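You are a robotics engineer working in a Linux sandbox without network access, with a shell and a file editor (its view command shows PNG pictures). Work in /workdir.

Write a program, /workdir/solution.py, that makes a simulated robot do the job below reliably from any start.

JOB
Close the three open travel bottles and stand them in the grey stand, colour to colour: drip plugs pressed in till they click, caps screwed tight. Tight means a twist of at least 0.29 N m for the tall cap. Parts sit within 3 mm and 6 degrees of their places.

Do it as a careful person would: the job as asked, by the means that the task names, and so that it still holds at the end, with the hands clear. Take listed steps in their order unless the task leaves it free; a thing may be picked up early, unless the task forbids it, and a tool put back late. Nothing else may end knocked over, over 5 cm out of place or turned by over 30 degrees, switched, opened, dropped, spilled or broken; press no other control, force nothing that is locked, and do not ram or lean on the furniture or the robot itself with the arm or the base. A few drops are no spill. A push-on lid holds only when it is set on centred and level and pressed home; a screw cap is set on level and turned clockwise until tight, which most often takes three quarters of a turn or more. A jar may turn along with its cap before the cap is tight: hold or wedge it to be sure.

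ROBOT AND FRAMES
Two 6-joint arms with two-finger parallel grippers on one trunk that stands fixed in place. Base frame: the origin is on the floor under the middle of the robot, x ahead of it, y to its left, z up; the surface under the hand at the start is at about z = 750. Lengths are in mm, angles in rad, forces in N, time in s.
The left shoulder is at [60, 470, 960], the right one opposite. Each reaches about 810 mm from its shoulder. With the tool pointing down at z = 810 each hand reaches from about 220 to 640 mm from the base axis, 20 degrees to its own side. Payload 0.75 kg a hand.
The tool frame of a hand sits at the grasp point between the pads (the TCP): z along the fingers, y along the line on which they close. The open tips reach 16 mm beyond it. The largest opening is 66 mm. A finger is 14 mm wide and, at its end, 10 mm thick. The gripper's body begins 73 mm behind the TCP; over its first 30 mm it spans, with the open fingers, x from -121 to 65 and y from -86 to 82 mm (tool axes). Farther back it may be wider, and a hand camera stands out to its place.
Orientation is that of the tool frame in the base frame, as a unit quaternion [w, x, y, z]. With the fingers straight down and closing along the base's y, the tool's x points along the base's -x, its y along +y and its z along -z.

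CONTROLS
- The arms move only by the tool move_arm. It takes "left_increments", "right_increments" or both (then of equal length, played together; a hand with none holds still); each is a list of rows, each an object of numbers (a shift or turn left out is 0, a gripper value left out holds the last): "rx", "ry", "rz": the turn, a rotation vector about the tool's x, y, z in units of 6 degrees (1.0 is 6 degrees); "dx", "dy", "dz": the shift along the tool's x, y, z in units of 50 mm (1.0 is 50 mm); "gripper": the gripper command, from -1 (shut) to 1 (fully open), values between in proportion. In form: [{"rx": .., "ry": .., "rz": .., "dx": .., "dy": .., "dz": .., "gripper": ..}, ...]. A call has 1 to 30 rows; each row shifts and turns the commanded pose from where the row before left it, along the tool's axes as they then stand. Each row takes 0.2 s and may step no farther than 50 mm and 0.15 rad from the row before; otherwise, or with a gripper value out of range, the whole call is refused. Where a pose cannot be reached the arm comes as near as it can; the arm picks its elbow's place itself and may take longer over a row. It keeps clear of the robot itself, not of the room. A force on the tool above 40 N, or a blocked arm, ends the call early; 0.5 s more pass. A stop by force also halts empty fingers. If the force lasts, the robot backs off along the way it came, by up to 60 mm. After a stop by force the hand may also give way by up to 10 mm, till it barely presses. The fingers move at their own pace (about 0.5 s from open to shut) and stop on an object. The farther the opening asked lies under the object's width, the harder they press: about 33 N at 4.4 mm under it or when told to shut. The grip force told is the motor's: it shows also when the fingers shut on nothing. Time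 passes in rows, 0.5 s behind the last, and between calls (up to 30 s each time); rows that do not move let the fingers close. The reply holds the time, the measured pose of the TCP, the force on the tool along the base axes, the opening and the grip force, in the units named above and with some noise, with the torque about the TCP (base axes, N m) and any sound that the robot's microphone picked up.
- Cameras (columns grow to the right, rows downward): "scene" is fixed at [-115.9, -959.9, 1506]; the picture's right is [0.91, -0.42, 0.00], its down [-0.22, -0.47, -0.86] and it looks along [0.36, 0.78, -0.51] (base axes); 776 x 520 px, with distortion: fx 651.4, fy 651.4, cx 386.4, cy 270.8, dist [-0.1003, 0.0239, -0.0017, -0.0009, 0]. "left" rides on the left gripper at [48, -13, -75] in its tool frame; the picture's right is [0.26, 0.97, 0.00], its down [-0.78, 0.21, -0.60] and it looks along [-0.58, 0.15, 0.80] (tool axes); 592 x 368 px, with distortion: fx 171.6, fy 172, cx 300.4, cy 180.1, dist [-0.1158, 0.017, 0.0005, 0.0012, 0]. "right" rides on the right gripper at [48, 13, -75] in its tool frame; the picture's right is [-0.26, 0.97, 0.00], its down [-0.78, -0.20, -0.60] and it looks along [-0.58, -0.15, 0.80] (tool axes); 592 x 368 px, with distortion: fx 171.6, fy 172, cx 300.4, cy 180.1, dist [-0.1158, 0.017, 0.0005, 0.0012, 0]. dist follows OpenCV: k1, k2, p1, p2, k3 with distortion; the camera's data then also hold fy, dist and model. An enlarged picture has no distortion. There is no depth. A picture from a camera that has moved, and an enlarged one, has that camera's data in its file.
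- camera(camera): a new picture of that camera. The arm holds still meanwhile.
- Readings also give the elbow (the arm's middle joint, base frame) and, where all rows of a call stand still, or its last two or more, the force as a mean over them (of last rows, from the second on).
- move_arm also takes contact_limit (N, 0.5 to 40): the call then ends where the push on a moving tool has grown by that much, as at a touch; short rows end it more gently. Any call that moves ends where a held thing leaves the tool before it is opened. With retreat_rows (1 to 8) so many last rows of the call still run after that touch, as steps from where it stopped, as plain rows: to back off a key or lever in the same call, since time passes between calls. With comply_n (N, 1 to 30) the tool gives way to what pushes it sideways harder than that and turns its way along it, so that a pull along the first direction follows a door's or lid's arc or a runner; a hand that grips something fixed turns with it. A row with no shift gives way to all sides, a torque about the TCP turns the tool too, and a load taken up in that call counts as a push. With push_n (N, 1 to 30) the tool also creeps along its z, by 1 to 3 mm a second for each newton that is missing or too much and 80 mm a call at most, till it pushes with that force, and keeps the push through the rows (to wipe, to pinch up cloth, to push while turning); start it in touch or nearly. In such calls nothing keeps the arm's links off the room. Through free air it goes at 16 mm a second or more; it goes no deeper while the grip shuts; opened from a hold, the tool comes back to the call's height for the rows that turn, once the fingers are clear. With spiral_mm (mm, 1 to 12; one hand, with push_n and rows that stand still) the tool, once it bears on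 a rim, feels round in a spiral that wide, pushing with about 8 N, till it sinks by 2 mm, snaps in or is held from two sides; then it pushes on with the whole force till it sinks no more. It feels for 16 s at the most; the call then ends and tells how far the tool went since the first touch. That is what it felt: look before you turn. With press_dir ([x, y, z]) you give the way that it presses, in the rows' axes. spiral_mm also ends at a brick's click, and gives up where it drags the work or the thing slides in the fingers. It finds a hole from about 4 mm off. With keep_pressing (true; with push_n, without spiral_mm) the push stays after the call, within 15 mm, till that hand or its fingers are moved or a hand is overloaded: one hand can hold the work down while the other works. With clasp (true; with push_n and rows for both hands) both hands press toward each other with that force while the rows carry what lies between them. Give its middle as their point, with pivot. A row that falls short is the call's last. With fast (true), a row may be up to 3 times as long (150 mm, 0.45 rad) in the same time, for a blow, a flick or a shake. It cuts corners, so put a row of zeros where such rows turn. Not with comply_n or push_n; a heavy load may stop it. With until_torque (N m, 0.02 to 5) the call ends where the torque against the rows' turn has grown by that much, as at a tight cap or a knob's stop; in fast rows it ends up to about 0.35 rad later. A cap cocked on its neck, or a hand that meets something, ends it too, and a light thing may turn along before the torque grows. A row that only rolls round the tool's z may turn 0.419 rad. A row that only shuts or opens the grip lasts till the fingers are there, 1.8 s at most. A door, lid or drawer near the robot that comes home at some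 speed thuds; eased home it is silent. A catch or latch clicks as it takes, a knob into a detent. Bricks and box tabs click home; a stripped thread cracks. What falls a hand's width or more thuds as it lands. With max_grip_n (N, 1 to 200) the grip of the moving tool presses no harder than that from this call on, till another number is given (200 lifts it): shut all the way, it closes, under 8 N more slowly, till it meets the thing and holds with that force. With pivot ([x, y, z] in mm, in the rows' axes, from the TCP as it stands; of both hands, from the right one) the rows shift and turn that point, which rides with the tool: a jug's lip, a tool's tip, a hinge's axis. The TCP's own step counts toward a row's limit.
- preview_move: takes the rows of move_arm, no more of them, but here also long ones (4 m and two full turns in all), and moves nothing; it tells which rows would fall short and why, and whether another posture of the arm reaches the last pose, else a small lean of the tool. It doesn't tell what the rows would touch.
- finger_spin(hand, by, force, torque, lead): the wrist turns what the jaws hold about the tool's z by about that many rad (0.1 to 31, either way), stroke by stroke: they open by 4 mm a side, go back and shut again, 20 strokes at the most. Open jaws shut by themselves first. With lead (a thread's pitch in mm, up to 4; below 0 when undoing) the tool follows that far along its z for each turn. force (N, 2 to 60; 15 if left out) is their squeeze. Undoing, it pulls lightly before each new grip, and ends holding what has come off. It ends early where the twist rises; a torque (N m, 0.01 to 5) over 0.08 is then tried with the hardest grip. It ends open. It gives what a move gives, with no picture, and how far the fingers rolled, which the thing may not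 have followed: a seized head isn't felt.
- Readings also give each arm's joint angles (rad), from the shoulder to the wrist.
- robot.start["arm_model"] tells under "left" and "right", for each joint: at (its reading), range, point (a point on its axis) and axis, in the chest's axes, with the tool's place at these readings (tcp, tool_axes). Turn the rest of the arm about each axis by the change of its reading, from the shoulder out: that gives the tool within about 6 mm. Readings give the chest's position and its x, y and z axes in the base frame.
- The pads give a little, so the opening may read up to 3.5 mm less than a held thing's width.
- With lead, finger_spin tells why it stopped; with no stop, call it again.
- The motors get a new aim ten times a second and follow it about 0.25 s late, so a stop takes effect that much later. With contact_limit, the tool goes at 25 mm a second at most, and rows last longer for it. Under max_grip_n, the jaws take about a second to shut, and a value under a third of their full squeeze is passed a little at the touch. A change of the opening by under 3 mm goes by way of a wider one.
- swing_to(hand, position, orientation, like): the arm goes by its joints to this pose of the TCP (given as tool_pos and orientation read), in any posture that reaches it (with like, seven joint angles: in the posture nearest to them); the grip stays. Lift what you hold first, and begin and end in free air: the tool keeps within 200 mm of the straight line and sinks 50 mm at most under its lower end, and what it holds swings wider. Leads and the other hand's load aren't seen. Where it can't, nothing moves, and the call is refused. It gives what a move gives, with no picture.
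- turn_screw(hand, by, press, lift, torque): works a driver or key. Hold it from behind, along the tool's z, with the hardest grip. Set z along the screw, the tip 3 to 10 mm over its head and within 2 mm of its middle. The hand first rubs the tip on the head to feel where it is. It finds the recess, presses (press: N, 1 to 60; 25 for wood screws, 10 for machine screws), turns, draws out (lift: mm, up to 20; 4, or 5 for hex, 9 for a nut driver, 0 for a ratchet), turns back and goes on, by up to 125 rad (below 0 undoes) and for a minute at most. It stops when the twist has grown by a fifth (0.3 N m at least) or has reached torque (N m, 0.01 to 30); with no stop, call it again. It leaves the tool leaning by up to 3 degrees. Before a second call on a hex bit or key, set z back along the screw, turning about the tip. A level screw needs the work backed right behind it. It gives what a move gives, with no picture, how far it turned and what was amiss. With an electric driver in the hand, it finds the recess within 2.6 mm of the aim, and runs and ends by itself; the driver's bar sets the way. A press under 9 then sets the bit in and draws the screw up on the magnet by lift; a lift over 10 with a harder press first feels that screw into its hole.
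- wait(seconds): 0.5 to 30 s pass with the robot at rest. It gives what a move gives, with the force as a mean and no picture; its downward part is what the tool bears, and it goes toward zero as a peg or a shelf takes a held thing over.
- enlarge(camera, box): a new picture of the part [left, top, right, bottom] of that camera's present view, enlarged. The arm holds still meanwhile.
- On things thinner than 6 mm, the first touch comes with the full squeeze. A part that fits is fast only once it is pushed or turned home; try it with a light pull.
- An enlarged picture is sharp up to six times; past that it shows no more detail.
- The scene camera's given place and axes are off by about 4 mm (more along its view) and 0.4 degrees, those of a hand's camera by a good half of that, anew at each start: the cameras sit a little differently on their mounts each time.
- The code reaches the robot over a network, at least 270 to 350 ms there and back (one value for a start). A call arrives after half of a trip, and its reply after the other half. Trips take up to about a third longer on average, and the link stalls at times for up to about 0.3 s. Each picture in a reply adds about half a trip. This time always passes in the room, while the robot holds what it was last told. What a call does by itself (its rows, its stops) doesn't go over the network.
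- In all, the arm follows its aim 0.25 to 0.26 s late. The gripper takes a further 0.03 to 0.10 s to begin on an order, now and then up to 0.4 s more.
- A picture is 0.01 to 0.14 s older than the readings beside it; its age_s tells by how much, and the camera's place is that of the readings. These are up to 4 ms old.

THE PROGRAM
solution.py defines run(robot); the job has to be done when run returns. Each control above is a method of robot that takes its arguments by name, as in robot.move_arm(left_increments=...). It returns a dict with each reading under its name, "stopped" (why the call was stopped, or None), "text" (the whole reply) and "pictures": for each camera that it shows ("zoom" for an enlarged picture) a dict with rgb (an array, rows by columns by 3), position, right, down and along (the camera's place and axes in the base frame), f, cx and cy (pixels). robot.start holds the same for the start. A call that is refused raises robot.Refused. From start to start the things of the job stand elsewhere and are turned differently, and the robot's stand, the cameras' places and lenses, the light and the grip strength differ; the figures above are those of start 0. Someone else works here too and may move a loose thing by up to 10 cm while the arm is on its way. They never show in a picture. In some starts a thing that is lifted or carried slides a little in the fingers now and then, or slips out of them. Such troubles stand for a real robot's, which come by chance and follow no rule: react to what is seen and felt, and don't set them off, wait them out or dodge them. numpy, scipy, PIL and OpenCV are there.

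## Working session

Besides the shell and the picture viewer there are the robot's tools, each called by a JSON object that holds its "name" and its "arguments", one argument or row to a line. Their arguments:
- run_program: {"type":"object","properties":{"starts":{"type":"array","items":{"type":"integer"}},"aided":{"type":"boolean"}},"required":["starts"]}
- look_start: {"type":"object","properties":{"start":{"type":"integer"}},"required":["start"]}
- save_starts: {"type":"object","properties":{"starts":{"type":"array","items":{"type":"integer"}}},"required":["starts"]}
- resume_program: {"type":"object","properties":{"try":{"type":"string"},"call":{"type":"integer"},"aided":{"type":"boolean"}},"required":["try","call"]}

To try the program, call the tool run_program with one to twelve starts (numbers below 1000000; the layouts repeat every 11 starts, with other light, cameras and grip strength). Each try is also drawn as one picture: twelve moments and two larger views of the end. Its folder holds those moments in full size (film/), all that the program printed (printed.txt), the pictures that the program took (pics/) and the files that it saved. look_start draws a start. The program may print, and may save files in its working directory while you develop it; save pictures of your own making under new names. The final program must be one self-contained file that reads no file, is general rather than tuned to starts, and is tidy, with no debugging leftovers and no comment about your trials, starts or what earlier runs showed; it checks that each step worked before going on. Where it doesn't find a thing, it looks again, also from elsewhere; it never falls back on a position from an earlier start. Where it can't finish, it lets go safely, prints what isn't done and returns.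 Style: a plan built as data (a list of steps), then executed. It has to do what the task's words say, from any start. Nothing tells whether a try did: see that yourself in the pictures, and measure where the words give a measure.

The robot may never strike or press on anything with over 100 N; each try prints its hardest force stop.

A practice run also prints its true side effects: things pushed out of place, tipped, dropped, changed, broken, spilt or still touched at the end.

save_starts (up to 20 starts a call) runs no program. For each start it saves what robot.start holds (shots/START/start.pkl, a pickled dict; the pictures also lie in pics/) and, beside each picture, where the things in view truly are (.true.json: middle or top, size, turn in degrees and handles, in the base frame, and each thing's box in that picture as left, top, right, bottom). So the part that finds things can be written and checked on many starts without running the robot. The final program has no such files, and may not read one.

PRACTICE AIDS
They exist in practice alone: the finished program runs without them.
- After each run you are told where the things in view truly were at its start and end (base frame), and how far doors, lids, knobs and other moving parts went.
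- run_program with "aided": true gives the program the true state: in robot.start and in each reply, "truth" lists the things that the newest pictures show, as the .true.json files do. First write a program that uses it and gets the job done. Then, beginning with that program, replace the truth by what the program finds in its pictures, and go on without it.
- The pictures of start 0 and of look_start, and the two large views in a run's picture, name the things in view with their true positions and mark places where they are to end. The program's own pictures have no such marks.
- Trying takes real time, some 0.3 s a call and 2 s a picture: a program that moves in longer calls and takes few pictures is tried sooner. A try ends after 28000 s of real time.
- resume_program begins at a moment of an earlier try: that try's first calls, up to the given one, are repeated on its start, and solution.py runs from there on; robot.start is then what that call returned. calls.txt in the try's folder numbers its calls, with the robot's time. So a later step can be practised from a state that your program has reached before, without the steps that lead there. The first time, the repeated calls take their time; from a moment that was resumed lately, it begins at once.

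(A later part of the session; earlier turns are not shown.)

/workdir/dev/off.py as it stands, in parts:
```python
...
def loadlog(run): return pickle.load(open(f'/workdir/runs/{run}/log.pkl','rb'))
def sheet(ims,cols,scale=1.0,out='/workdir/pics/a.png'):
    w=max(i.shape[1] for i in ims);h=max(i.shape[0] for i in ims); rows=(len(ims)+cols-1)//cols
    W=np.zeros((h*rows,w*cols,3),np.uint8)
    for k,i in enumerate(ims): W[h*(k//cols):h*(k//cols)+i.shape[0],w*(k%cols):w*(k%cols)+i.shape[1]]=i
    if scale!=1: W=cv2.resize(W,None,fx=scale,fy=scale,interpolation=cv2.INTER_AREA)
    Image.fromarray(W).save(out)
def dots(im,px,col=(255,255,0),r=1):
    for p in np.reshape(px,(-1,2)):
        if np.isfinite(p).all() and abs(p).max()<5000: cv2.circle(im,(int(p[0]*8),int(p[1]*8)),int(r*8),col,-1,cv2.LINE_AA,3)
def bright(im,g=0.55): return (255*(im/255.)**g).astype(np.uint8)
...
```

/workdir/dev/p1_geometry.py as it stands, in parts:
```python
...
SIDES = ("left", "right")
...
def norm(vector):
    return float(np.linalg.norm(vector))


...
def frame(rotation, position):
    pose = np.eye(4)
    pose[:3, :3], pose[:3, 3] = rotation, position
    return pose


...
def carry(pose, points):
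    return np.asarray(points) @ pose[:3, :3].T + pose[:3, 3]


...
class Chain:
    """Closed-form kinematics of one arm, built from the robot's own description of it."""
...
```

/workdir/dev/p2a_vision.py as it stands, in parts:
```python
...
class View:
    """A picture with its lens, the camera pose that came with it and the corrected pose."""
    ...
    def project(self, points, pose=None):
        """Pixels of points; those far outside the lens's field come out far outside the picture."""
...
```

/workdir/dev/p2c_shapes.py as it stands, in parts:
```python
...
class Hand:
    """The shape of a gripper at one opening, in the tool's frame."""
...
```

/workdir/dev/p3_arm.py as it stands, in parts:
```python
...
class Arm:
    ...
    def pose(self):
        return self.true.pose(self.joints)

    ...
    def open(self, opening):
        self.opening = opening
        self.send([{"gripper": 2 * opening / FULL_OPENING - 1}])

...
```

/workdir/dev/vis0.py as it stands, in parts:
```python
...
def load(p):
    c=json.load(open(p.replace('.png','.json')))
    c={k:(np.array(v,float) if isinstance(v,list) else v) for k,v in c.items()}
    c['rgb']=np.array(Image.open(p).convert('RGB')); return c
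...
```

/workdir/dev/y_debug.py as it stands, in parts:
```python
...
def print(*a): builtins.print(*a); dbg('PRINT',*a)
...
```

```bash
cd /workdir/runs; grep -v " go \|swing\|  rec " 014_start14/debug.txt | awk '/STEP press the green/{f=1} f' | cut -c1-175 | awk 'NR<=42'; echo ...;  grep -v " go \|swing\|  rec " 014_start14/debug.txt | awk '/STEP press the pink/{f=1} /STEP stand the blue/{f=0} f' | cut -c1-175 | grep -v "PRINT.*blocked" | head -48
```

```text
[157 270] STEP press the green drip plug in till it clicks
[160 270] PLAN toward_seat the green plug right g81f lean 36 hd 93 c 0.7+0.9 to [ 395.7 -123.5  846. ] g81 sweep 0 []
[164 290]   fit r 0.97 d [ 1.3  1.3 -0.6] the green plug at [ 329.8 -307.2  758.4] tilt 116.8 az -87 | err [ 0.4  1.3 -0.6] tilt 117 yaw -172
[166 292]   fit r 0.97 d [-0.2 -0.4  0.2] the green plug at [ 329.6 -307.6  758.6] tilt 116.8 az -88 | err [ 0.2  0.9 -0.4] tilt 117 yaw -172
[169 297]     shut r 11.4 33.3
[173 308]   load 0.90/2 dfoot [-7.3 -0.5 -1.9] dtilt 1.3 w 11.5 the green plug at [ 397.7 -126.7  883. ] tilt 1.0 az -61 | err [ 0.4  0.8 -1. ] tilt 3 yaw 59
[174 308]   fit r 0.24 NONE the green bottle at [ 395.3 -122.5  808. ] tilt 0.0 az 0 | err [-1.  2.  0.] tilt 0 yaw 6
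[174 308] PRINT Setback while trying to press the green drip plug in till it clicks: the green bottle is not where it was
[179 319]   load 0.99/1 dfoot [ 0.7 -0.  -1.1] dtilt 1.3 w 11.5 the green plug at [ 328.9 -304.2  799.7] tilt 117.2 az -87 | err [ 0.5  0.3 -0.3] tilt 117 yaw 178
[185 328]   fit r 1.00 d [-0.8 -0.2 -4.9] the green plug at [ 333.  -308.7  758.7] tilt 117.4 az -88 | err [ 0.6 -0.2 -0.3] tilt 118 yaw 177
[187 336] SEARCH [('bottle', 'green')]
[203 346]    found the green bottle at [ 394.8 -124.   808.3] tilt 0.2 az 32 | err [-1.4  0.5  0.3] tilt 0 yaw 6
[206 346] PLAN toward_seat the green plug right g81f lean 36 hd 92 c 1.0+1.2 to [ 394.8 -124.   846. ] g81 sweep 0 []
[210 367]   fit r 0.98 d [ 0.   0.9 -0.4] the green plug at [ 333.  -307.8  758.3] tilt 117.2 az -88 | err [ 0.6  0.7 -0.7] tilt 118 yaw 177
[212 369]   fit r 1.00 d [-0.4 -0.6  0.5] the green plug at [ 332.6 -308.5  758.8] tilt 117.3 az -88 | err [ 0.2  0.1 -0.2] tilt 118 yaw 177
[215 374]     shut r 0.0 26.2
[215 374] PRINT Setback while trying to press the green drip plug in till it clicks: the fingers did not close on the green plug
[224 387] SEARCH [('plug', 'pink'), ('plug', 'green')]
[234 398]    found the pink plug at [ 267.6 -151.4  759. ] tilt 118.0 az 124 | err [-1.7  0.2  0. ] tilt 118 yaw -48
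[234 398]    found the green plug at [ 276.4 -122.   759. ] tilt 118.0 az 80 | err [-1.8  0.5 -0. ] tilt 118 yaw 120
[234 398] PLAN toward_seat the green plug right g81 lean 37 hd -100 c 0.0+0.4 to [ 394.8 -124.   846. ] g81 sweep 0 []
[238 417]   fit r 0.81 d [ 1.1  0.4 -2. ] the green plug at [ 277.5 -121.7  757. ] tilt 116.7 az 81 | err [-0.7  0.9 -2. ] tilt 118 yaw 120
[240 420]   fit r 0.98 d [0.1 0.3 0.8] the green plug at [ 277.6 -121.3  757.8] tilt 117.7 az 80 | err [-0.7  1.3 -1.2] tilt 118 yaw 120
[243 424]     shut r 11.4 32.7
[250 440]   load 0.69/7 dfoot [ 0.9 -0.7 -4.4] dtilt 13.2 w 11.4 the green plug at [ 397.7 -123.3  891.6] tilt 13.5 az 45 | err [ 0.4 -0.8  0.6] tilt 3 yaw -152
[251 440]   fit r 0.00 NONE the green bottle at [ 395.3 -122.5  808. ] tilt 0.0 az 0 | err [-1.  2.  0.] tilt 0 yaw 6
[251 440] PRINT Setback while trying to press the green drip plug in till it clicks: the green bottle is not where it was
[259 458]   load 0.88/4 dfoot [-0.  -0.4  3.8] dtilt 11.9 w 11.4 the green plug at [ 275.9 -124.4  789.7] tilt 119.4 az 81 | err [-0.4  1.2 -1.3] tilt 118 yaw 112
[265 467]   fit r 0.98 d [-2.6  1.1 -0.5] the green plug at [ 275.3 -118.7  757.2] tilt 118.3 az 75 | err [ 0.   0.8 -1.8] tilt 118 yaw 127
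[266 473] SEARCH [('bottle', 'green')]
[281 482]    found the green bottle at [ 394.8 -124.   807.8] tilt 0.2 az 29 | err [-1.4  0.5 -0.2] tilt 0 yaw 6
[284 482] PLAN toward_seat the green plug left g105f lean 13 hd -105 c 0.7+0.0 to [350.   91.1 770.2] g105 sweep 0 []
[288 505]   fit l 0.90 d [ 0.5 -0.2  0.4] the green plug at [ 275.7 -119.   757.6] tilt 118.1 az 75 | err [ 0.5  0.6 -1.4] tilt 118 yaw 127
[290 507]   fit l 0.97 d [0.  0.4 0.3] the green plug at [ 275.7 -118.6  758. ] tilt 117.4 az 75 | err [ 0.5  1.  -1. ] tilt 118 yaw 127
[293 512]     shut l 20.8 32.7
[297 519]   load 0.91/1 dfoot [-0.  -0.1  0. ] dtilt 1.4 w 20.8 the green plug at [342.7  99.3 797.8] tilt 115.4 az 128 | err [ 1.6 -0.2 -1.2] tilt 116 yaw -175
[303 527]   fit l 0.99 d [ 0.1 -0.1 -0. ] the green plug at [343.7 100.5 763.3] tilt 116.8 az 128 | err [ 1.6  0.1 -1.7] tilt 117 yaw -177
[303 527] PLAN toward_seat the green plug left g105f lean 12 hd -52 c 0.0+0.0 to [350.   91.1 770.2] g105 sweep 0 []
[305 533]   fit l 0.91 d [-0.2 -0.2  0.1] the green plug at [343.4 100.4 763.4] tilt 118.1 az 128 | err [ 1.4 -0.1 -1.6] tilt 117 yaw -177
[307 536]   fit l 0.98 d [0.2 0.2 0.3] the green plug at [343.6 100.6 763.6] tilt 117.3 az 128 | err [ 1.5  0.1 -1.4] tilt 117 yaw -177
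[310 541]     shut l 21.0 32.9
[313 544]   load 0.92/1 dfoot [-0.3 -0.1  0.4] dtilt 0.5 w 21.0 the green plug at [342.5 100.2 799. ] tilt 116.5 az 128 | err [ 2.4 -0.3 -1. ] tilt 117 yaw -176
...
[821 1360] STEP press the pink drip plug in till it clicks
[824 1360] PLAN toward_seat the pink plug right g81 lean 37 hd -56 c 0.1+0.7 to [396.3 -63.6 846. ] g81 sweep 0 []
[827 1376]    >>  stopped (right hand): the arm was blocked (hand on the robot's body); the commanded pose is now the measured one
[834 1385] PLAN toward_seat the pink plug right g90 lean 28 hd -56 c 0.1+0.4 to [396.3 -63.6 846. ] g90 sweep 0 []
[837 1395]   fit r 1.00 d [ 0.6  0.5 -0.5] the pink plug at [ 268.2 -150.9  758.6] tilt 117.5 az 125 | err [-1.7  1.1 -0.4] tilt 118 yaw -48
[840 1399]   fit r 0.99 d [-0.3  0.2  0.2] the pink plug at [ 267.9 -150.7  758.7] tilt 117.6 az 125 | err [-1.9  1.3 -0.3] tilt 118 yaw -48
[843 1404]     shut r 0.0 25.8
[843 1404] PRINT Setback while trying to press the pink drip plug in till it clicks: the fingers did not close on the pink plug
[853 1418] PLAN toward_seat the pink plug left g81 lean 37 hd -55 c 0.5+0.4 to [396.3 -63.6 846. ] g81 sweep 0 []
[857 1434]    >>  stopped (left hand): the arm was blocked (hand on the robot's body); the commanded pose is now the measured one
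[865 1448] PLAN toward_seat the pink plug left g90 lean 28 hd -55 c 0.5+0.1 to [396.3 -63.6 846. ] g90 sweep 0 []
[870 1465]   fit l 1.00 d [ 1.   0.  -0.3] the pink plug at [ 268.9 -150.6  758.5] tilt 117.7 az 125 | err [-0.9  1.4 -0.5] tilt 118 yaw -48
[873 1469]   fit l 1.00 d [-0.2 -0.  -0.2] the pink plug at [ 268.8 -150.6  758.3] tilt 117.7 az 125 | err [-1.1  1.4 -0.7] tilt 118 yaw -48
[876 1474]     shut l 0.0 26.1
[876 1474] PRINT Setback while trying to press the pink drip plug in till it clicks: the fingers did not close on the pink plug
[887 1494] PLAN toward_seat the pink plug left g81f lean 37 hd -55 c 0.1+1.1 to [396.3 -63.6 846. ] g81 sweep 0 []
[889 1503]   fit l 1.00 d [ 0.7 -0.2 -0.1] the pink plug at [ 269.5 -150.8  758.2] tilt 117.7 az 125 | err [-0.3  1.2 -0.8] tilt 118 yaw -48
[892 1507]   fit l 1.00 d [-0.3  0.  -0. ] the pink plug at [ 269.2 -150.8  758.2] tilt 117.6 az 125 | err [-0.6  1.2 -0.8] tilt 118 yaw -48
[895 1512]     shut l 0.0 26.0
[895 1512] PRINT Setback while trying to press the pink drip plug in till it clicks: the fingers did not close on the pink plug
[904 1527] PLAN toward_seat the pink plug right g72f lean 46 hd -55 c 0.8+0.9 to [396.3 -63.6 846. ] g72 sweep 0 []
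[906 1537]    >>  stopped (right hand): the arm was blocked (hand on the robot's body); the commanded pose is now the measured one
[913 1546] PLAN toward_seat the pink plug right g81 lean 37 hd -55 c 0.4+1.0 to [396.3 -63.6 846. ] g81 sweep 0 []
[915 1556]    >>  stopped (right hand): the arm was blocked (hand on the robot's body); the commanded pose is now the measured one
[922 1565] PLAN toward_seat the pink plug left g81 lean 37 hd -55 c 0.8+0.7 to [396.3 -63.6 846. ] g81 sweep 0 []
[926 1583]    >>  stopped (left hand): the arm was blocked (hand on the robot's body); the commanded pose is now the measured one
[934 1598] PLAN toward_seat the pink plug right g81f lean 37 hd -55 c 0.5+1.3 to [396.3 -63.6 846. ] g81 sweep 0 []
[936 1607]   fit r 0.96 d [-0.7 -0.9  0.2] the pink plug at [ 268.5 -151.7  758.4] tilt 117.3 az 125 | err [-1.3  0.3 -0.6] tilt 118 yaw -48
[939 1610]   fit r 1.00 d [-0.1  0.2  0.1] the pink plug at [ 268.5 -151.5  758.5] tilt 117.2 az 124 | err [-1.4  0.5 -0.5] tilt 118 yaw -48
[942 1615]     shut r 0.1 26.1
[942 1615] PRINT Setback while trying to press the pink drip plug in till it clicks: the fingers did not close on the pink plug
[952 1628] PLAN toward_seat the pink plug right g90 lean 27 hd -56 c 0.4+0.7 to [396.3 -63.6 846. ] g90 sweep 0 []
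[954 1638]   fit r 1.00 d [-0.3  0.2 -0.1] the pink plug at [ 268.2 -151.3  758.3] tilt 117.5 az 125 | err [-1.7  0.7 -0.7] tilt 118 yaw -48
[957 1641]   fit r 1.00 d [0.1 0.2 0.2] the pink plug at [ 268.3 -151.   758.5] tilt 117.6 az 125 | err [-1.5  1.  -0.5] tilt 118 yaw -48
[960 1646]     shut r 0.0 26.2
[960 1646] PRINT Setback while trying to press the pink drip plug in till it clicks: the fingers did not close on the pink plug
```

```bash
cd /workdir/runs; grep "^\[\(16[5-9]\|21[1-5]\|24[1-3]\|84[1-3]\|87[4-6]\|89[3-5]\) " 014_start14/debug.txt | grep "go [lr]\|shut" | cut -c1-150; cat ../dev/p2b_outline.py | sed -n '38,75p'; grep -v " go \|swing\|  rec " 014_start21/debug.txt | awk '/STEP press the blue/{f=1} /STEP stand the pink/{f=0} f' | grep "PLAN\|shut\|PRINT\|load\|found" | cut -c1-165 | sed 's/Setback while trying to press the blue drip plug in till it clicks//' | head -48
```

```text
[165 292]       go r n4 z 772.1 e [ 0.4  0.5 -1.1] [-0.1 -0.1  0.4] F [-2.   0.   1.9]
[167 294]       go r n2 z 769.8 e [ 2.6  0.1 -0.5] [-0.1 -0.6 -0.3] F [-1.8 -0.4  1.7]
[168 296]       go r n2 z 768.4 e [ 2.9 -0.3  0.6] [-0.1 -0.8 -0.3] F [-0.8  0.4  1.3]
[169 297]     shut r 11.4 33.3
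[211 369]       go r n4 z 772.5 e [-0.1  0.2 -0.6] [-0.1 -0.1 -0. ] F [0.5 0.1 1. ]
[213 371]       go r n2 z 770.2 e [-0.2 -0.7 -0.2] [-0.3 -0.   0.2] F [-0.6  0.3  1.5]
[214 372]       go r n2 z 767.4 e [-0.3 -0.2 -0.4] [-0.1  0.1 -0. ] F [-1.1  0.2  1.7]
[215 374]     shut r 0.0 26.2
[241 422]       go r n2 z 766.5 e [-0.4  1.7  0.6] [ 0.2  0.3 -0.2] F [-3.  -5.7  2.2]
[242 423]       go r n2 z 766.5 e [-0.2  2.1  3.1] [ 0.3  0.1 -0.1] F [ 2.8  7.4 -0.5]
[243 424]     shut r 11.4 32.7
[841 1401]       go r n2 z 793.4 e [ 3.  -2.2 25.5] [ 1.3 -1.2 -3.6] F [2.2 1.6 4. ]
[842 1402]       go r n2 z 794.3 e [ 5.4 -0.8 29.3] [ 1.2 -1.3 -3.3] F [-0.3 -4.9  4.8]
[843 1404]     shut r 0.0 25.8
[874 1471]       go l n2 z 804.8 e [-5.5  2.7 37.5] [-0.7 -0.4 -0.4] F [-3.5  8.6 15.8]
[875 1472]       go l n2 z 805.2 e [-5.3  2.8 40.7] [-1.  -0.3 -0.2] F [-5.3 11.5 14.6]
[876 1474]     shut l 0.0 26.1
[893 1510]       go l n2 z 787.2 e [-1.9 -0.3 17.4] [-1.7  0.4  0.4] F [-2.   7.9  9.5]
[894 1511]       go l n2 z 788.4 e [-1.9 -0.3 21.1] [-1.5 -0.2 -0.2] F [-2.3  8.2  7.5]
[895 1512]     shut l 0.0 26.0
    return np.split(np.concatenate(found), [3, 5], 1)


# ---------------------------------------------------------------- the fingers in the picture

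TIP_X, TIP_Z = 2.9, 16.5
PADS = np.array([TIP_X, 0, TIP_Z - 4])
FINGER_END = ((0.0, 5.1, 0.15, 1.75), (-40.0, 13.3, 2.0, 19.0))
FINGER_ROOT = (FINGER_END[1], (-80.0, 24.0, 2.0, 34.0))


def finger_solids(width, sections=FINGER_END):
    """Both fingers in the tool's frame; a section is depth, half breadth, inner and outer face."""
    return [np.array([[TIP_X + x * half, way * (width / 2 + y), TIP_Z + depth]
                      for depth, half, *faces in sections for x in (-1, 1) for y in faces])
            for way in (-1, 1)]


def fit_fingers(view, width):
    """How far the camera sits from its assumed place on the hand, or None if that is unclear."""
    mount = inverse(view.tool) @ view.pose
    scale = view.scale(carry(view.tool, [0, 0, TIP_Z]))
    shift = np.zeros(3)
    for slack in (9.0, 6.0, 4.0, 2.5, 1.5, 1.0, 1.0):
        span = max(2.0, slack * scale)
        points, pixels, normals = outline(view, finger_solids(width), 240, shifted(mount, shift))
        steps, light = profiles(view, "light", pixels, normals, span)
        offset, rise = peaks(steps[3:-3], (light[:, 6:] - light[:, :-6]) / (light[:, 6:] + light[:, :-6] + 30))
        edges = pixels + normals * offset[:, None]
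        near_tip = points[:, 2] > TIP_Z - 22
        weight = np.where(points[:, 2] > TIP_Z - 4, 1.0, 0.4) * (rise > 0.1) * near_tip

        def misfit(shift):
            return ((view.project(points, shifted(mount, shift)) - edges) * normals).sum(1) * weight

        shift, _ = robust_fit(misfit, shift, np.full(3, 4.0), max(0.3, span / 6))
    good = (abs(misfit(shift)) < 0.8) & (weight > 0)
    return shift if good.sum() > 0.55 * near_tip.sum() else None
[151 243] PLAN toward_seat the blue plug right g81f lean 37 hd 91 c 0.5+1.2 to [395.8 202.4 846. ] g81 sweep 0 []
[163 264]     shut r 20.9 32.8
[163 264] PRINT : the fingers did not close on the blue plug
[173 278] PLAN toward_seat the blue plug right g81f lean 36 hd 90 c 0.8+1.5 to [395.8 202.4 846. ] g81 sweep 0 []
[181 297]     shut r 0.0 25.7
[181 297] PRINT : the fingers did not close on the blue plug
[200 322]    found the blue plug at [ 475.5 -109.3  759. ] tilt 118.4 az -149 | err [ 0.4 -2.5  0. ] tilt 118 yaw -83
[200 322] PLAN toward_seat the blue plug right g90 lean 28 hd 31 c 1.2+0.2 to [395.8 202.4 846. ] g90 sweep 0 []
[210 347]     shut r 11.4 32.9
[221 365] PRINT : the right arm has no clear way
[224 370]   load 0.68/7 dfoot [ 3.  -0.6  1.3] dtilt 0.7 w 11.3 the blue plug at [ 475.8 -106.6  792.3] tilt 117.5 az -150 | err [-2.3 -0.8 -1.7] tilt 116 yaw -75
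[238 393] PLAN toward_seat the blue plug right g72f lean 46 hd 22 c 0.8+1.3 to [395.8 202.4 846. ] g72 sweep 0 []
[248 416]     shut r 20.6 32.8
[248 416] PRINT : the fingers did not close on the blue plug
[259 433] PLAN toward_seat the blue plug right g81 lean 37 hd 22 c 1.3+0.6 to [395.8 202.4 846. ] g81 sweep 0 []
[270 457]     shut r 0.1 25.6
[270 457] PRINT : the fingers did not close on the blue plug
[291 487]    found the green plug at [ 510.9 -112.7  759. ] tilt 118.2 az -158 | err [-0.3 -1.9  0. ] tilt 118 yaw 64
[291 487] PLAN toward_seat the blue plug right g72f lean 45 hd 22 c 1.2+1.6 to [395.8 202.4 846. ] g72 sweep 0 []
[296 516] PRINT : the blue plug is not where it was
[311 540]    found the blue plug at [ 487.3 -104.6  759.2] tilt 120.9 az -97 | err [ 0.1 -1.9  0.2] tilt 118 yaw -133
[314 540] PLAN toward_seat the blue plug right g81f lean 40 hd 83 c 6.0+1.8 to [395.8 202.4 846. ] g81 sweep 0 ['the green plug']
[314 540] PLAN aside the green plug right g117f lean 13 hd -67 c 1.7+0.0 to [ 309.7 -111.1  764.2] g117 sweep 0 []
[318 566] PRINT : the right arm cannot reach [ 515. -105.  782.]
[322 572] PRINT Setback while freeing the hands: the right arm cannot reach [ 515. -101.  806.]
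[328 579] PLAN toward_seat the blue plug right g81f lean 40 hd 83 c 6.0+1.8 to [395.8 202.4 846. ] g81 sweep 0 ['the green plug']
[328 579] PLAN aside the green plug right g117f lean 1 hd -159 c 1.6+0.3 to [ 309.7 -111.1  764.2] g117 sweep 0 []
[335 607]     shut r 20.8 32.8
[340 617]   load 0.95/1 dfoot [ 0.4  0.1 -2.3] dtilt 1.0 w 20.8 the green plug at [ 305.1 -119.3  795.8] tilt 118.1 az -124 | err [-1.1 -1.6 -1.2] tilt 119 yaw 78
[346 625] PLAN toward_seat the blue plug right g81f lean 40 hd 83 c 1.0+1.8 to [395.8 202.4 846. ] g81 sweep 0 []
[354 650]     shut r 0.1 25.5
[354 650] PRINT : the fingers did not close on the blue plug
[410 722]    found NOT ('plug', 'blue')
[453 772]    found NOT ('plug', 'blue')
[453 772] PRINT : the blue plug is not in sight
[501 839]    found NOT ('plug', 'blue')
[501 839] PRINT : the blue plug is not in sight
```

```bash
cd /workdir/dev && cat > h1.py <<'E'
from off import *
ims=[]
for d in ('/workdir/start0/pics/000_scene',):
    im=np.array(Image.open(d+'.png').convert('RGB')); ims.append(bright(im,.45))
import os
for run in ('014_start14','014_start17','014_start15'):
    fs=sorted(glob.glob(f'/workdir/runs/{run}/film/*')); print(fs[:3],len(fs))
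    ims.append(bright(cv2.resize(np.array(Image.open(fs[2]).convert('RGB')),(776,520)),.45))
sheet(ims,2)
E
python3 h1.py; ls /workdir/shots | head -30
```

```text
['/workdir/runs/014_start14/film/00_0s.png', '/workdir/runs/014_start14/film/01_88s.png', '/workdir/runs/014_start14/film/02_234s.png'] 12
['/workdir/runs/014_start17/film/00_0s.png', '/workdir/runs/014_start17/film/01_86s.png', '/workdir/runs/014_start17/film/02_184s.png'] 12
['/workdir/runs/014_start15/film/00_0s.png', '/workdir/runs/014_start15/film/01_39s.png', '/workdir/runs/014_start15/film/02_99s.png'] 12
0
1
10
11
12
13
14
15
16
17
18
19
2
3
4
5
6
7
8
9
```

View /workdir/pics/a.png

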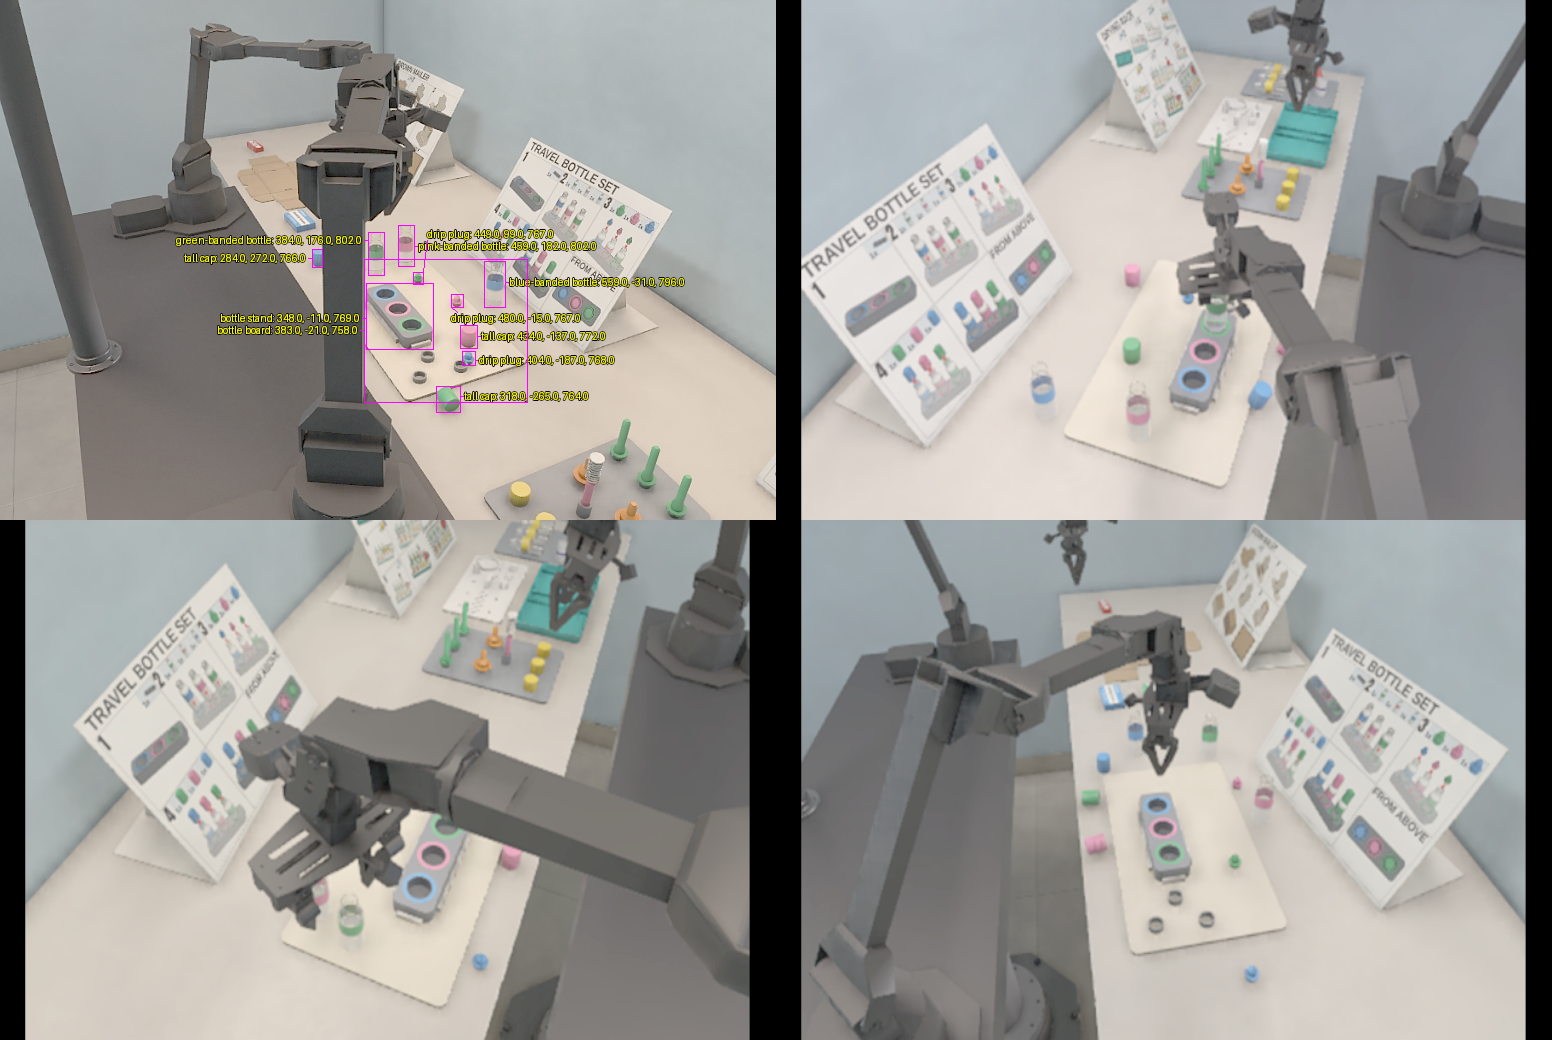

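```bash
cd /workdir/dev && cat > h2.py <<'E'
from off import *
st=pickle.load(open('/workdir/shots/0/start.pkl','rb'))
chest=frame(np.array(st["chest axes"]).T, st["chest position"])
ch={s:Chain(st['arm_model'][s],chest) for s in SIDES}
np.set_printoptions(precision=0)
for run in sys.argv[1:]:
  for e in loadlog(run):
    if e['tag']=='follow' and norm(e['err'][:3])>12 and not e['push']:
        T=ch[e['side']].pose(e['joints']); P=carry(T,Hand(e['side'],28).skin)
        prof=[P[P[:,0]<x][:,2].min() if (P[:,0]<x).any() else 0 for x in (140,160,170,180,190,200,220)]
        print(run[4:],e['call'],e['side'][0],T[:3,3],'err',e['err'][:3],'lowest z for x<140,160,170,180,190,200,220',np.array(prof))
E
python3 h2.py 014_start14 014_start15 014_start18 014_start17 014_start21| head -50
cat > h3.py <<'E'
from off import *
ims=[]
for k in (0,3,6,8):
    st=pickle.load(open(f'/workdir/shots/{k}/start.pkl','rb')); v=View(st['pictures']['scene']); v.pose=v.told
    im=bright(st['pictures']['scene']['rgb'],.45).copy()
    for z,x,c in ((840,160,(255,0,0)),(840,200,(0,255,0))):
        dots(im,v.project(np.array([[x,y,z] for y in range(-600,601,20)],float)),c)
    ims.append(im)
sheet(ims,2)
E
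python3 h3.py
```

```text
start14 826 r [ 266. -154.  813.] err [ 10. -22.  16.] lowest z for x<140,160,170,180,190,200,220 [  0. 865. 851. 822. 822. 822. 822.]
start14 839 r [ 266. -140.  801.] err [ 2.  2. 26.] lowest z for x<140,160,170,180,190,200,220 [  0. 867. 836. 832. 832. 832. 824.]
start14 841 r [ 268. -145.  797.] err [ 3. -2. 25.] lowest z for x<140,160,170,180,190,200,220 [  0. 876. 832. 829. 828. 828. 823.]
start14 842 r [ 271. -144.  798.] err [ 5. -1. 29.] lowest z for x<140,160,170,180,190,200,220 [  0. 880. 831. 828. 827. 827. 827.]
start14 848 r [ 259. -135.  827.] err [ 1. -1. 26.] lowest z for x<140,160,170,180,190,200,220 [  0. 860. 856. 856. 856. 856. 841.]
start14 849 r [ 323. -486. 1060.] err [-27. -16.  30.] lowest z for x<140,160,170,180,190,200,220 [0 0 0 0 0 0 0]
start14 856 l [ 254. -126.  830.] err [-1. -3. 33.] lowest z for x<140,160,170,180,190,200,220 [895. 841. 841. 841. 841. 841. 838.]
start14 872 l [ 256. -131.  810.] err [-5.  2. 34.] lowest z for x<140,160,170,180,190,200,220 [  0. 841. 840. 840. 840. 840. 821.]
start14 874 l [ 256. -131.  810.] err [-5.  3. 38.] lowest z for x<140,160,170,180,190,200,220 [  0. 841. 840. 840. 840. 840. 821.]
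start14 875 l [ 257. -132.  810.] err [-5.  3. 41.] lowest z for x<140,160,170,180,190,200,220 [  0. 841. 840. 840. 840. 840. 822.]
start14 881 l [ 253. -118.  827.] err [-3.  7. 26.] lowest z for x<140,160,170,180,190,200,220 [  0. 858. 858. 858. 858. 856. 838.]
start14 883 l [ 347.  476. 1064.] err [-3.  7. 34.] lowest z for x<140,160,170,180,190,200,220 [0 0 0 0 0 0 0]
start14 891 l [ 263. -139.  793.] err [-2. -2. 15.] lowest z for x<140,160,170,180,190,200,220 [  0. 833. 833. 833. 827. 813. 800.]
start14 893 l [ 264. -138.  792.] err [-2. -0. 17.] lowest z for x<140,160,170,180,190,200,220 [  0. 833. 833. 833. 827. 813. 800.]
start14 894 l [ 265. -139.  793.] err [-2. -0. 21.] lowest z for x<140,160,170,180,190,200,220 [  0. 832. 832. 832. 827. 813. 801.]
start14 900 l [ 258. -124.  815.] err [-1.  3. 15.] lowest z for x<140,160,170,180,190,200,220 [885. 855. 855. 855. 839. 833. 819.]
start14 901 l [ 354.  478. 1039.] err [4. 9. 9.] lowest z for x<140,160,170,180,190,200,220 [0 0 0 0 0 0 0]
start14 905 r [ 262. -143.  804.] err [  3. -11.   8.] lowest z for x<140,160,170,180,190,200,220 [863. 837. 837. 837. 828. 819. 806.]
start14 914 r [ 267. -153.  814.] err [  9. -22.  18.] lowest z for x<140,160,170,180,190,200,220 [  0. 866. 852. 824. 824. 824. 824.]
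start14 924 l [ 257. -123.  891.] err [ 1. -1. 17.] lowest z for x<140,160,170,180,190,200,220 [960. 900. 900. 900. 899. 899. 899.]
start14 925 l [ 256. -123.  832.] err [ 0.  0. 36.] lowest z for x<140,160,170,180,190,200,220 [897. 841. 841. 841. 841. 841. 840.]
start14 938 r [ 259. -135.  796.] err [-8. 11. 17.] lowest z for x<140,160,170,180,190,200,220 [866. 837. 837. 837. 828. 817. 800.]
start14 940 r [ 259. -135.  796.] err [-9. 12. 20.] lowest z for x<140,160,170,180,190,200,220 [866. 837. 837. 837. 828. 817. 800.]
start14 941 r [ 259. -135.  795.] err [-10.  12.  23.] lowest z for x<140,160,170,180,190,200,220 [867. 837. 837. 837. 828. 817. 800.]
start14 947 r [ 250. -125.  814.] err [-11.  11.  14.] lowest z for x<140,160,170,180,190,200,220 [873. 856. 856. 847. 835. 827. 811.]
start14 948 r [ 346. -459. 1053.] err [-3. 12. 23.] lowest z for x<140,160,170,180,190,200,220 [0 0 0 0 0 0 0]
start14 956 r [ 263. -139.  806.] err [-1.  2. 30.] lowest z for x<140,160,170,180,190,200,220 [  0. 872. 838. 835. 835. 835. 826.]
start14 958 r [ 263. -137.  804.] err [-2.  6. 33.] lowest z for x<140,160,170,180,190,200,220 [  0. 870. 837. 833. 833. 833. 824.]
start14 959 r [ 268. -142.  800.] err [ 2.  1. 31.] lowest z for x<140,160,170,180,190,200,220 [  0. 878. 834. 830. 830. 830. 826.]
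start14 965 r [ 251. -132.  826.] err [-7.  2. 26.] lowest z for x<140,160,170,180,190,200,220 [  0. 856. 856. 856. 856. 856. 838.]
start14 966 r [ 330. -481. 1057.] err [-20. -11.  27.] lowest z for x<140,160,170,180,190,200,220 [0 0 0 0 0 0 0]
start15 506 r [ 201. -110.  824.] err [ 43. -32.  22.] lowest z for x<140,160,170,180,190,200,220 [864. 844. 834. 824. 814. 806. 806.]
start15 508 r [ 201. -118.  988.] err [ 3. -9. 33.] lowest z for x<140,160,170,180,190,200,220 [1007.  996.  989.  981.  975.  974.  968.]
start15 511 r [194. -94. 844.] err [ 39. -31.  20.] lowest z for x<140,160,170,180,190,200,220 [877. 856. 846. 835. 827. 824. 824.]
start15 521 r [ 343. -170.  833.] err [ 51. -46.  31.] lowest z for x<140,160,170,180,190,200,220 [  0.   0. 973. 838. 823. 823. 823.]
start18 595 l [309.  64. 824.] err [ 8. 48. 31.] lowest z for x<140,160,170,180,190,200,220 [  0. 837. 836. 835. 835. 835. 835.]
start18 608 l [305.  13. 805.] err [-7. -2. 33.] lowest z for x<140,160,170,180,190,200,220 [  0. 841. 838. 837. 837. 837. 837.]
start18 610 l [306.  12. 806.] err [-7. -3. 36.] lowest z for x<140,160,170,180,190,200,220 [  0. 841. 841. 837. 837. 837. 837.]
start18 611 l [306.  11. 805.] err [-8. -4. 39.] lowest z for x<140,160,170,180,190,200,220 [  0. 841. 841. 837. 837. 837. 837.]
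start18 617 l [301.  13. 832.] err [-1. -2. 34.] lowest z for x<140,160,170,180,190,200,220 [  0. 866. 862. 862. 862. 862. 862.]
start18 618 l [ 341.  478. 1059.] err [-9.  8. 29.] lowest z for x<140,160,170,180,190,200,220 [0 0 0 0 0 0 0]
start18 625 r [302.  20. 830.] err [ 1.  2. 34.] lowest z for x<140,160,170,180,190,200,220 [853. 837. 837. 837. 837. 837. 837.]
start18 629 r [302.  20. 829.] err [ 0.  1. 33.] lowest z for x<140,160,170,180,190,200,220 [852. 835. 835. 835. 835. 835. 835.]
start18 630 r [302.  20. 829.] err [-11.   1.  55.] lowest z for x<140,160,170,180,190,200,220 [852. 836. 835. 835. 835. 835. 835.]
start18 632 r [302.  20. 830.] err [-13.   1.  59.] lowest z for x<140,160,170,180,190,200,220 [852. 836. 836. 836. 836. 836. 836.]
start18 633 r [303.  21. 829.] err [-13.   1.  60.] lowest z for x<140,160,170,180,190,200,220 [985. 836. 836. 836. 836. 836. 836.]
start18 639 r [288.  15. 853.] err [-14.  -4.  56.] lowest z for x<140,160,170,180,190,200,220 [859. 859. 859. 859. 859. 859. 859.]
start18 641 r [ 336. -471. 1101.] err [-14.  -0.  71.] lowest z for x<140,160,170,180,190,200,220 [0 0 0 0 0 0 0]
start18 648 r [310.  13. 810.] err [ 6. -5. 10.] lowest z for x<140,160,170,180,190,200,220 [  0. 840. 840. 836. 836. 836. 836.]
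start18 650 r [306.  22. 811.] err [ 2.  4. 11.] lowest z for x<140,160,170,180,190,200,220 [  0. 840. 837. 837. 837. 837. 837.]
```

View /workdir/pics/a.png

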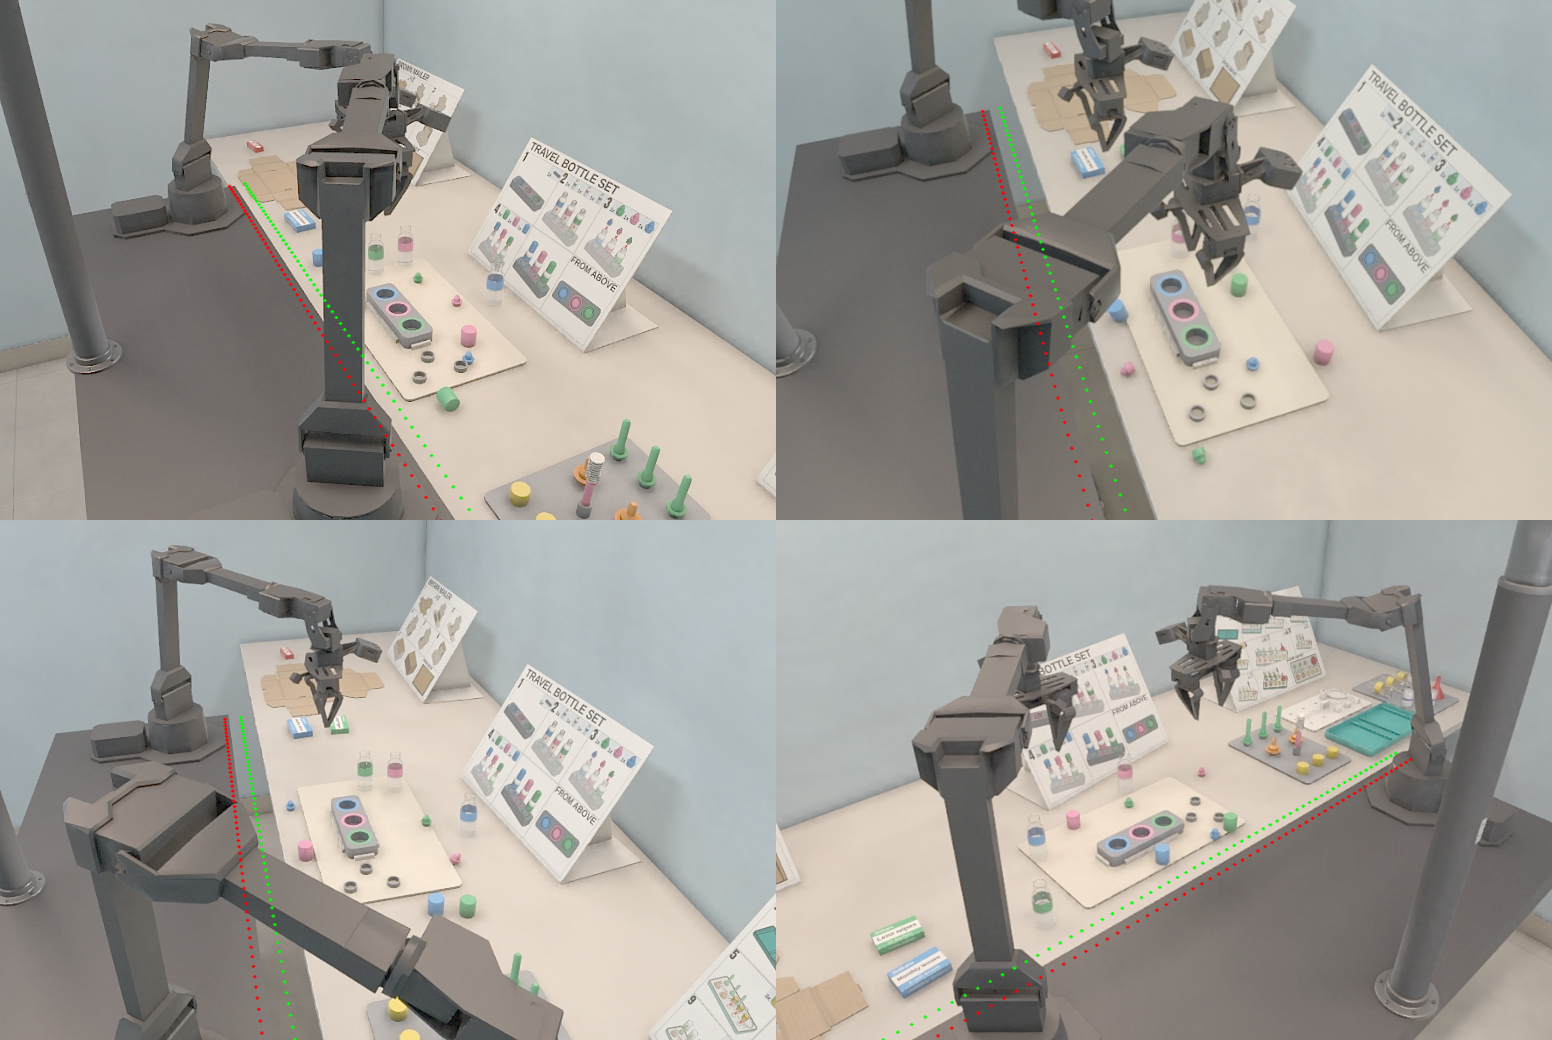

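```bash
cd /workdir/dev && cat d1.py; cd ../runs; for r in 014_start15 014_start17; do grep " n [0-9]* zero" $r/debug.txt | cut -c1-120;  grep -v " go \|swing\|  rec " $r/debug.txt | grep -B6 -m1 "no room together" | cut -c1-170; done
```

```text
exec(open('off.py').read())
class Fake: pass
def layout(s,rng=None):
    seen=[]
    for f in glob.glob(f'../shots/{s}/pics/*.true.json')+glob.glob(f'../shots/{s+11}/pics/*.true.json'):
        d=json.load(open(f)); d=d if isinstance(d,list) else d.get('things',d)
        for t in d:
            if not any(u['name']==t['name'] and norm(np.subtract(u['centre'],t['centre']))<5 for u in seen): seen.append(t)
    st=[t for t in seen if t['name']=='bottle stand'][0]
    room=Room(Stand(np.array(st['centre'][:2]+[STAND_Z],float),np.pi/2)); room.surveyed=True
    for kind,name in (('bottle','banded'),('plug','drip plug'),('cap','tall cap')):
        ts=sorted([t for t in seen if name in t['name']],key=lambda t:t['name']+str(t['centre']))
        cols=list(COLOURS) if rng is None else list(rng.permutation(COLOURS))
        for t,c in zip(ts,cols):
            if kind=='bottle': c=t['name'].split('-')[0]
            az=(t['yaw']-90)*DEG if rng is None else rng.uniform(0,7)
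            ctr=np.array(t['centre'],float); p=resting(kind,str(c),ctr,room.level_at(ctr),t['tilt']*DEG,az)
            p=p.shifted((ctr-(p.points().min(0)+p.points().max(0))/2)*[1,1,t['tilt'] not in(0,90,117)])
            room.note(p)
    return room
r=Fake(); r.start=pickle.load(open('../shots/0/start.pkl','rb'))
def desc(m):
    a,b=m.first,m.second
    return f"{a.arm.side[0]} g{a.grip.slant/DEG:.0f}{'f' if a.grip.pose[1,1]<0 else ''} lean{np.arccos(-a.tool[2,2])/DEG:.0f} c{a.cost:.1f}+{b.cost:.1f}"
def sim(s,rng=None):
    room=layout(s,rng); arms={k:Arm(r,k) for k in SIDES}
    for a in arms.values(): a.joints=a.rest.copy()
    M=Mover(arms,room); P=Planner(M); out=[]
    def do(m):
        a=m.first.arm; M.other(a).joints=M.other(a).rest
        q=a.solve(backed_off(m.first.tool,m.first.part))
        if M.route(a,a.joints,q,max(a.width,m.first.grip.opening)) is None: out.append('NOROUTE')
        a.width=m.first.grip.opening; room.note(m.second.part); a.joints=a.solve(backed_off(m.second.tool,m.second.part))
    def mk(plan,depth=0):
        for _ in range(4):
            m=plan()
            if not m.blockers: return m
            if depth>1: break
            key,kc=m.blockers[0].key,np.r_[m.first.points,m.second.points]
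            sh=mk(lambda:P.aside(room.parts[key],kc),depth+1); out.append(f'ASIDE {key} {desc(sh)}'); do(sh)
        raise Setback('stay')
    holder=max(arms.values(),key=lambda a:a.distance_to(room.stand.centre))
    for c in sorted(COLOURS,key=lambda c:-holder.distance_to(room.stand.hole(c))):
        try:
            for kind in PROFILES:
                for _ in range(4):
                    t0=time.process_time(); m=mk(lambda:P.toward_seat(room.parts[kind,c])); do(m)
                    out.append(f"{kind[0]}{'*' if m.first.part.tilt>1 else ''}: {desc(m)}"+(f' STOP t{m.second.part.tilt/DEG:.0f}' if room.is_loose(m.second.part) else '')+f' {time.process_time()-t0:.0f}s')
                    if not room.is_loose(m.second.part): break
            t0=time.process_time(); m=mk(lambda:P.screwing(room.parts['bottle',c],room.parts['cap',c])); h,w=m.first.arm,m.second.arm
            w.joints=w.rest; ok=M.route(h,h.joints,h.solve(m.first.above),50) is not None; h.joints=h.solve(m.first.tool); h.width=34
            ok2=M.route(w,w.joints,w.solve(m.second.above),50) is not None
            out.append(f"SCREW {desc(m)} hd{bearing(m.first.tool[:3,2])/DEG:.0f} q5 {h.joints[4]:.2f} w{m.second.grip.slant/DEG:.0f} sw{m.sweep/DEG:.0f} {'' if ok and ok2 else 'NOROUTE'} {time.process_time()-t0:.0f}s"); h.joints=h.rest; w.joints=w.rest
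        except Setback as e: out.append(f'FAIL {e}')
        print(s,c,' | '.join(out),flush=True); out.clear()
if __name__=='__main__':
    for s in eval(sys.argv[1]): sim(s,None if len(sys.argv)<3 else np.random.default_rng(int(sys.argv[2])+s))
[35 70] left n 8 zero [  3.6  -0.8   5.3  -2.5 -48.2  15.9] mount [ 0.6  1.5 -4.3] err [0.6 0.4 0.7 1.5 0.8 0.3 0.4 0.6]
[67 144] right n 10 zero [ -1.8  -0.9  -2.2 -34.7 -10.7  -6.1] mount [-0.7 -1.7  0.4] err [0.2 0.3 0.2 0.1 0.2 0.2 0.1 0
[267 516]   fit r 1.00 d [ 0.3 -0.3  0.1] the green plug at [ 457.1 -149.4  857.6] tilt 0.1 az -132 | err [ 2.2  0.6 -0.4] tilt 0 yaw 75
[267 516]   seat [ 457.1 -149.4  843. ] stand [456.6 -90. ] 88.3
[272 525]    line_up -> rise 16.4 F [0.3 0.7 1.3] off [0.1 0.2]
[277 532]    sink -> rise 0.5 F [-1.1  1.2 10.7] off [0.4 0.5]
[281 537]   fit r 0.88 d [ 0.7 -0.3  0.1] the green cap at [ 458.1 -149.1  860. ] tilt 0.3 az 87 | err [ 2.2  0.9 -0. ] tilt 0 yaw 141
[281 537] STEP screw the green cap tight
[284 537] PRINT Setback while trying to screw the green cap tight: the two hands find no room together at the green bottle
[30 64] left n 8 zero [  1.7  -3.4  -6.4 -19.7 -38.2  15.7] mount [ 3.1  2.2 -4.1] err [0.5 0.8 1.2 0.9 1.  1.1 1.3 0.7]
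[62 136] right n 8 zero [ -1.8  -2.1  -2.2  33.3 -15.9  -3.1] mount [ 2.  -1.1 -2.8] err [0.6 0.2 0.4 0.4 0.6 0.6 0.4 0.
[567 925]   fit l 0.87 d [ 0.4 -2.3  0. ] the blue plug at [388.  197.8 857.5] tilt 0.3 az 85 | err [-2.6 -0.  -0.5] tilt 0 yaw -166
[567 925]   seat [388.  197.8 843. ] stand [387.8 137.8] 89.2
[572 933]    line_up -> rise 15.3 F [ 0.2 -0.2  1.8] off [0.2 0.4]
[577 939]    sink -> rise 0.6 F [-3.5  2.5 12.4] off [ 1.4 -1.4]
[581 944]   fit l 1.00 d [-1.5  1.2  0.1] the blue cap at [387.8 197.7 860.1] tilt 0.7 az 94 | err [-2.8 -0.2  0.1] tilt 0 yaw -177
[581 944] STEP screw the blue cap tight
[584 944] PRINT Setback while trying to screw the blue cap tight: the two hands find no room together at the blue bottle
```

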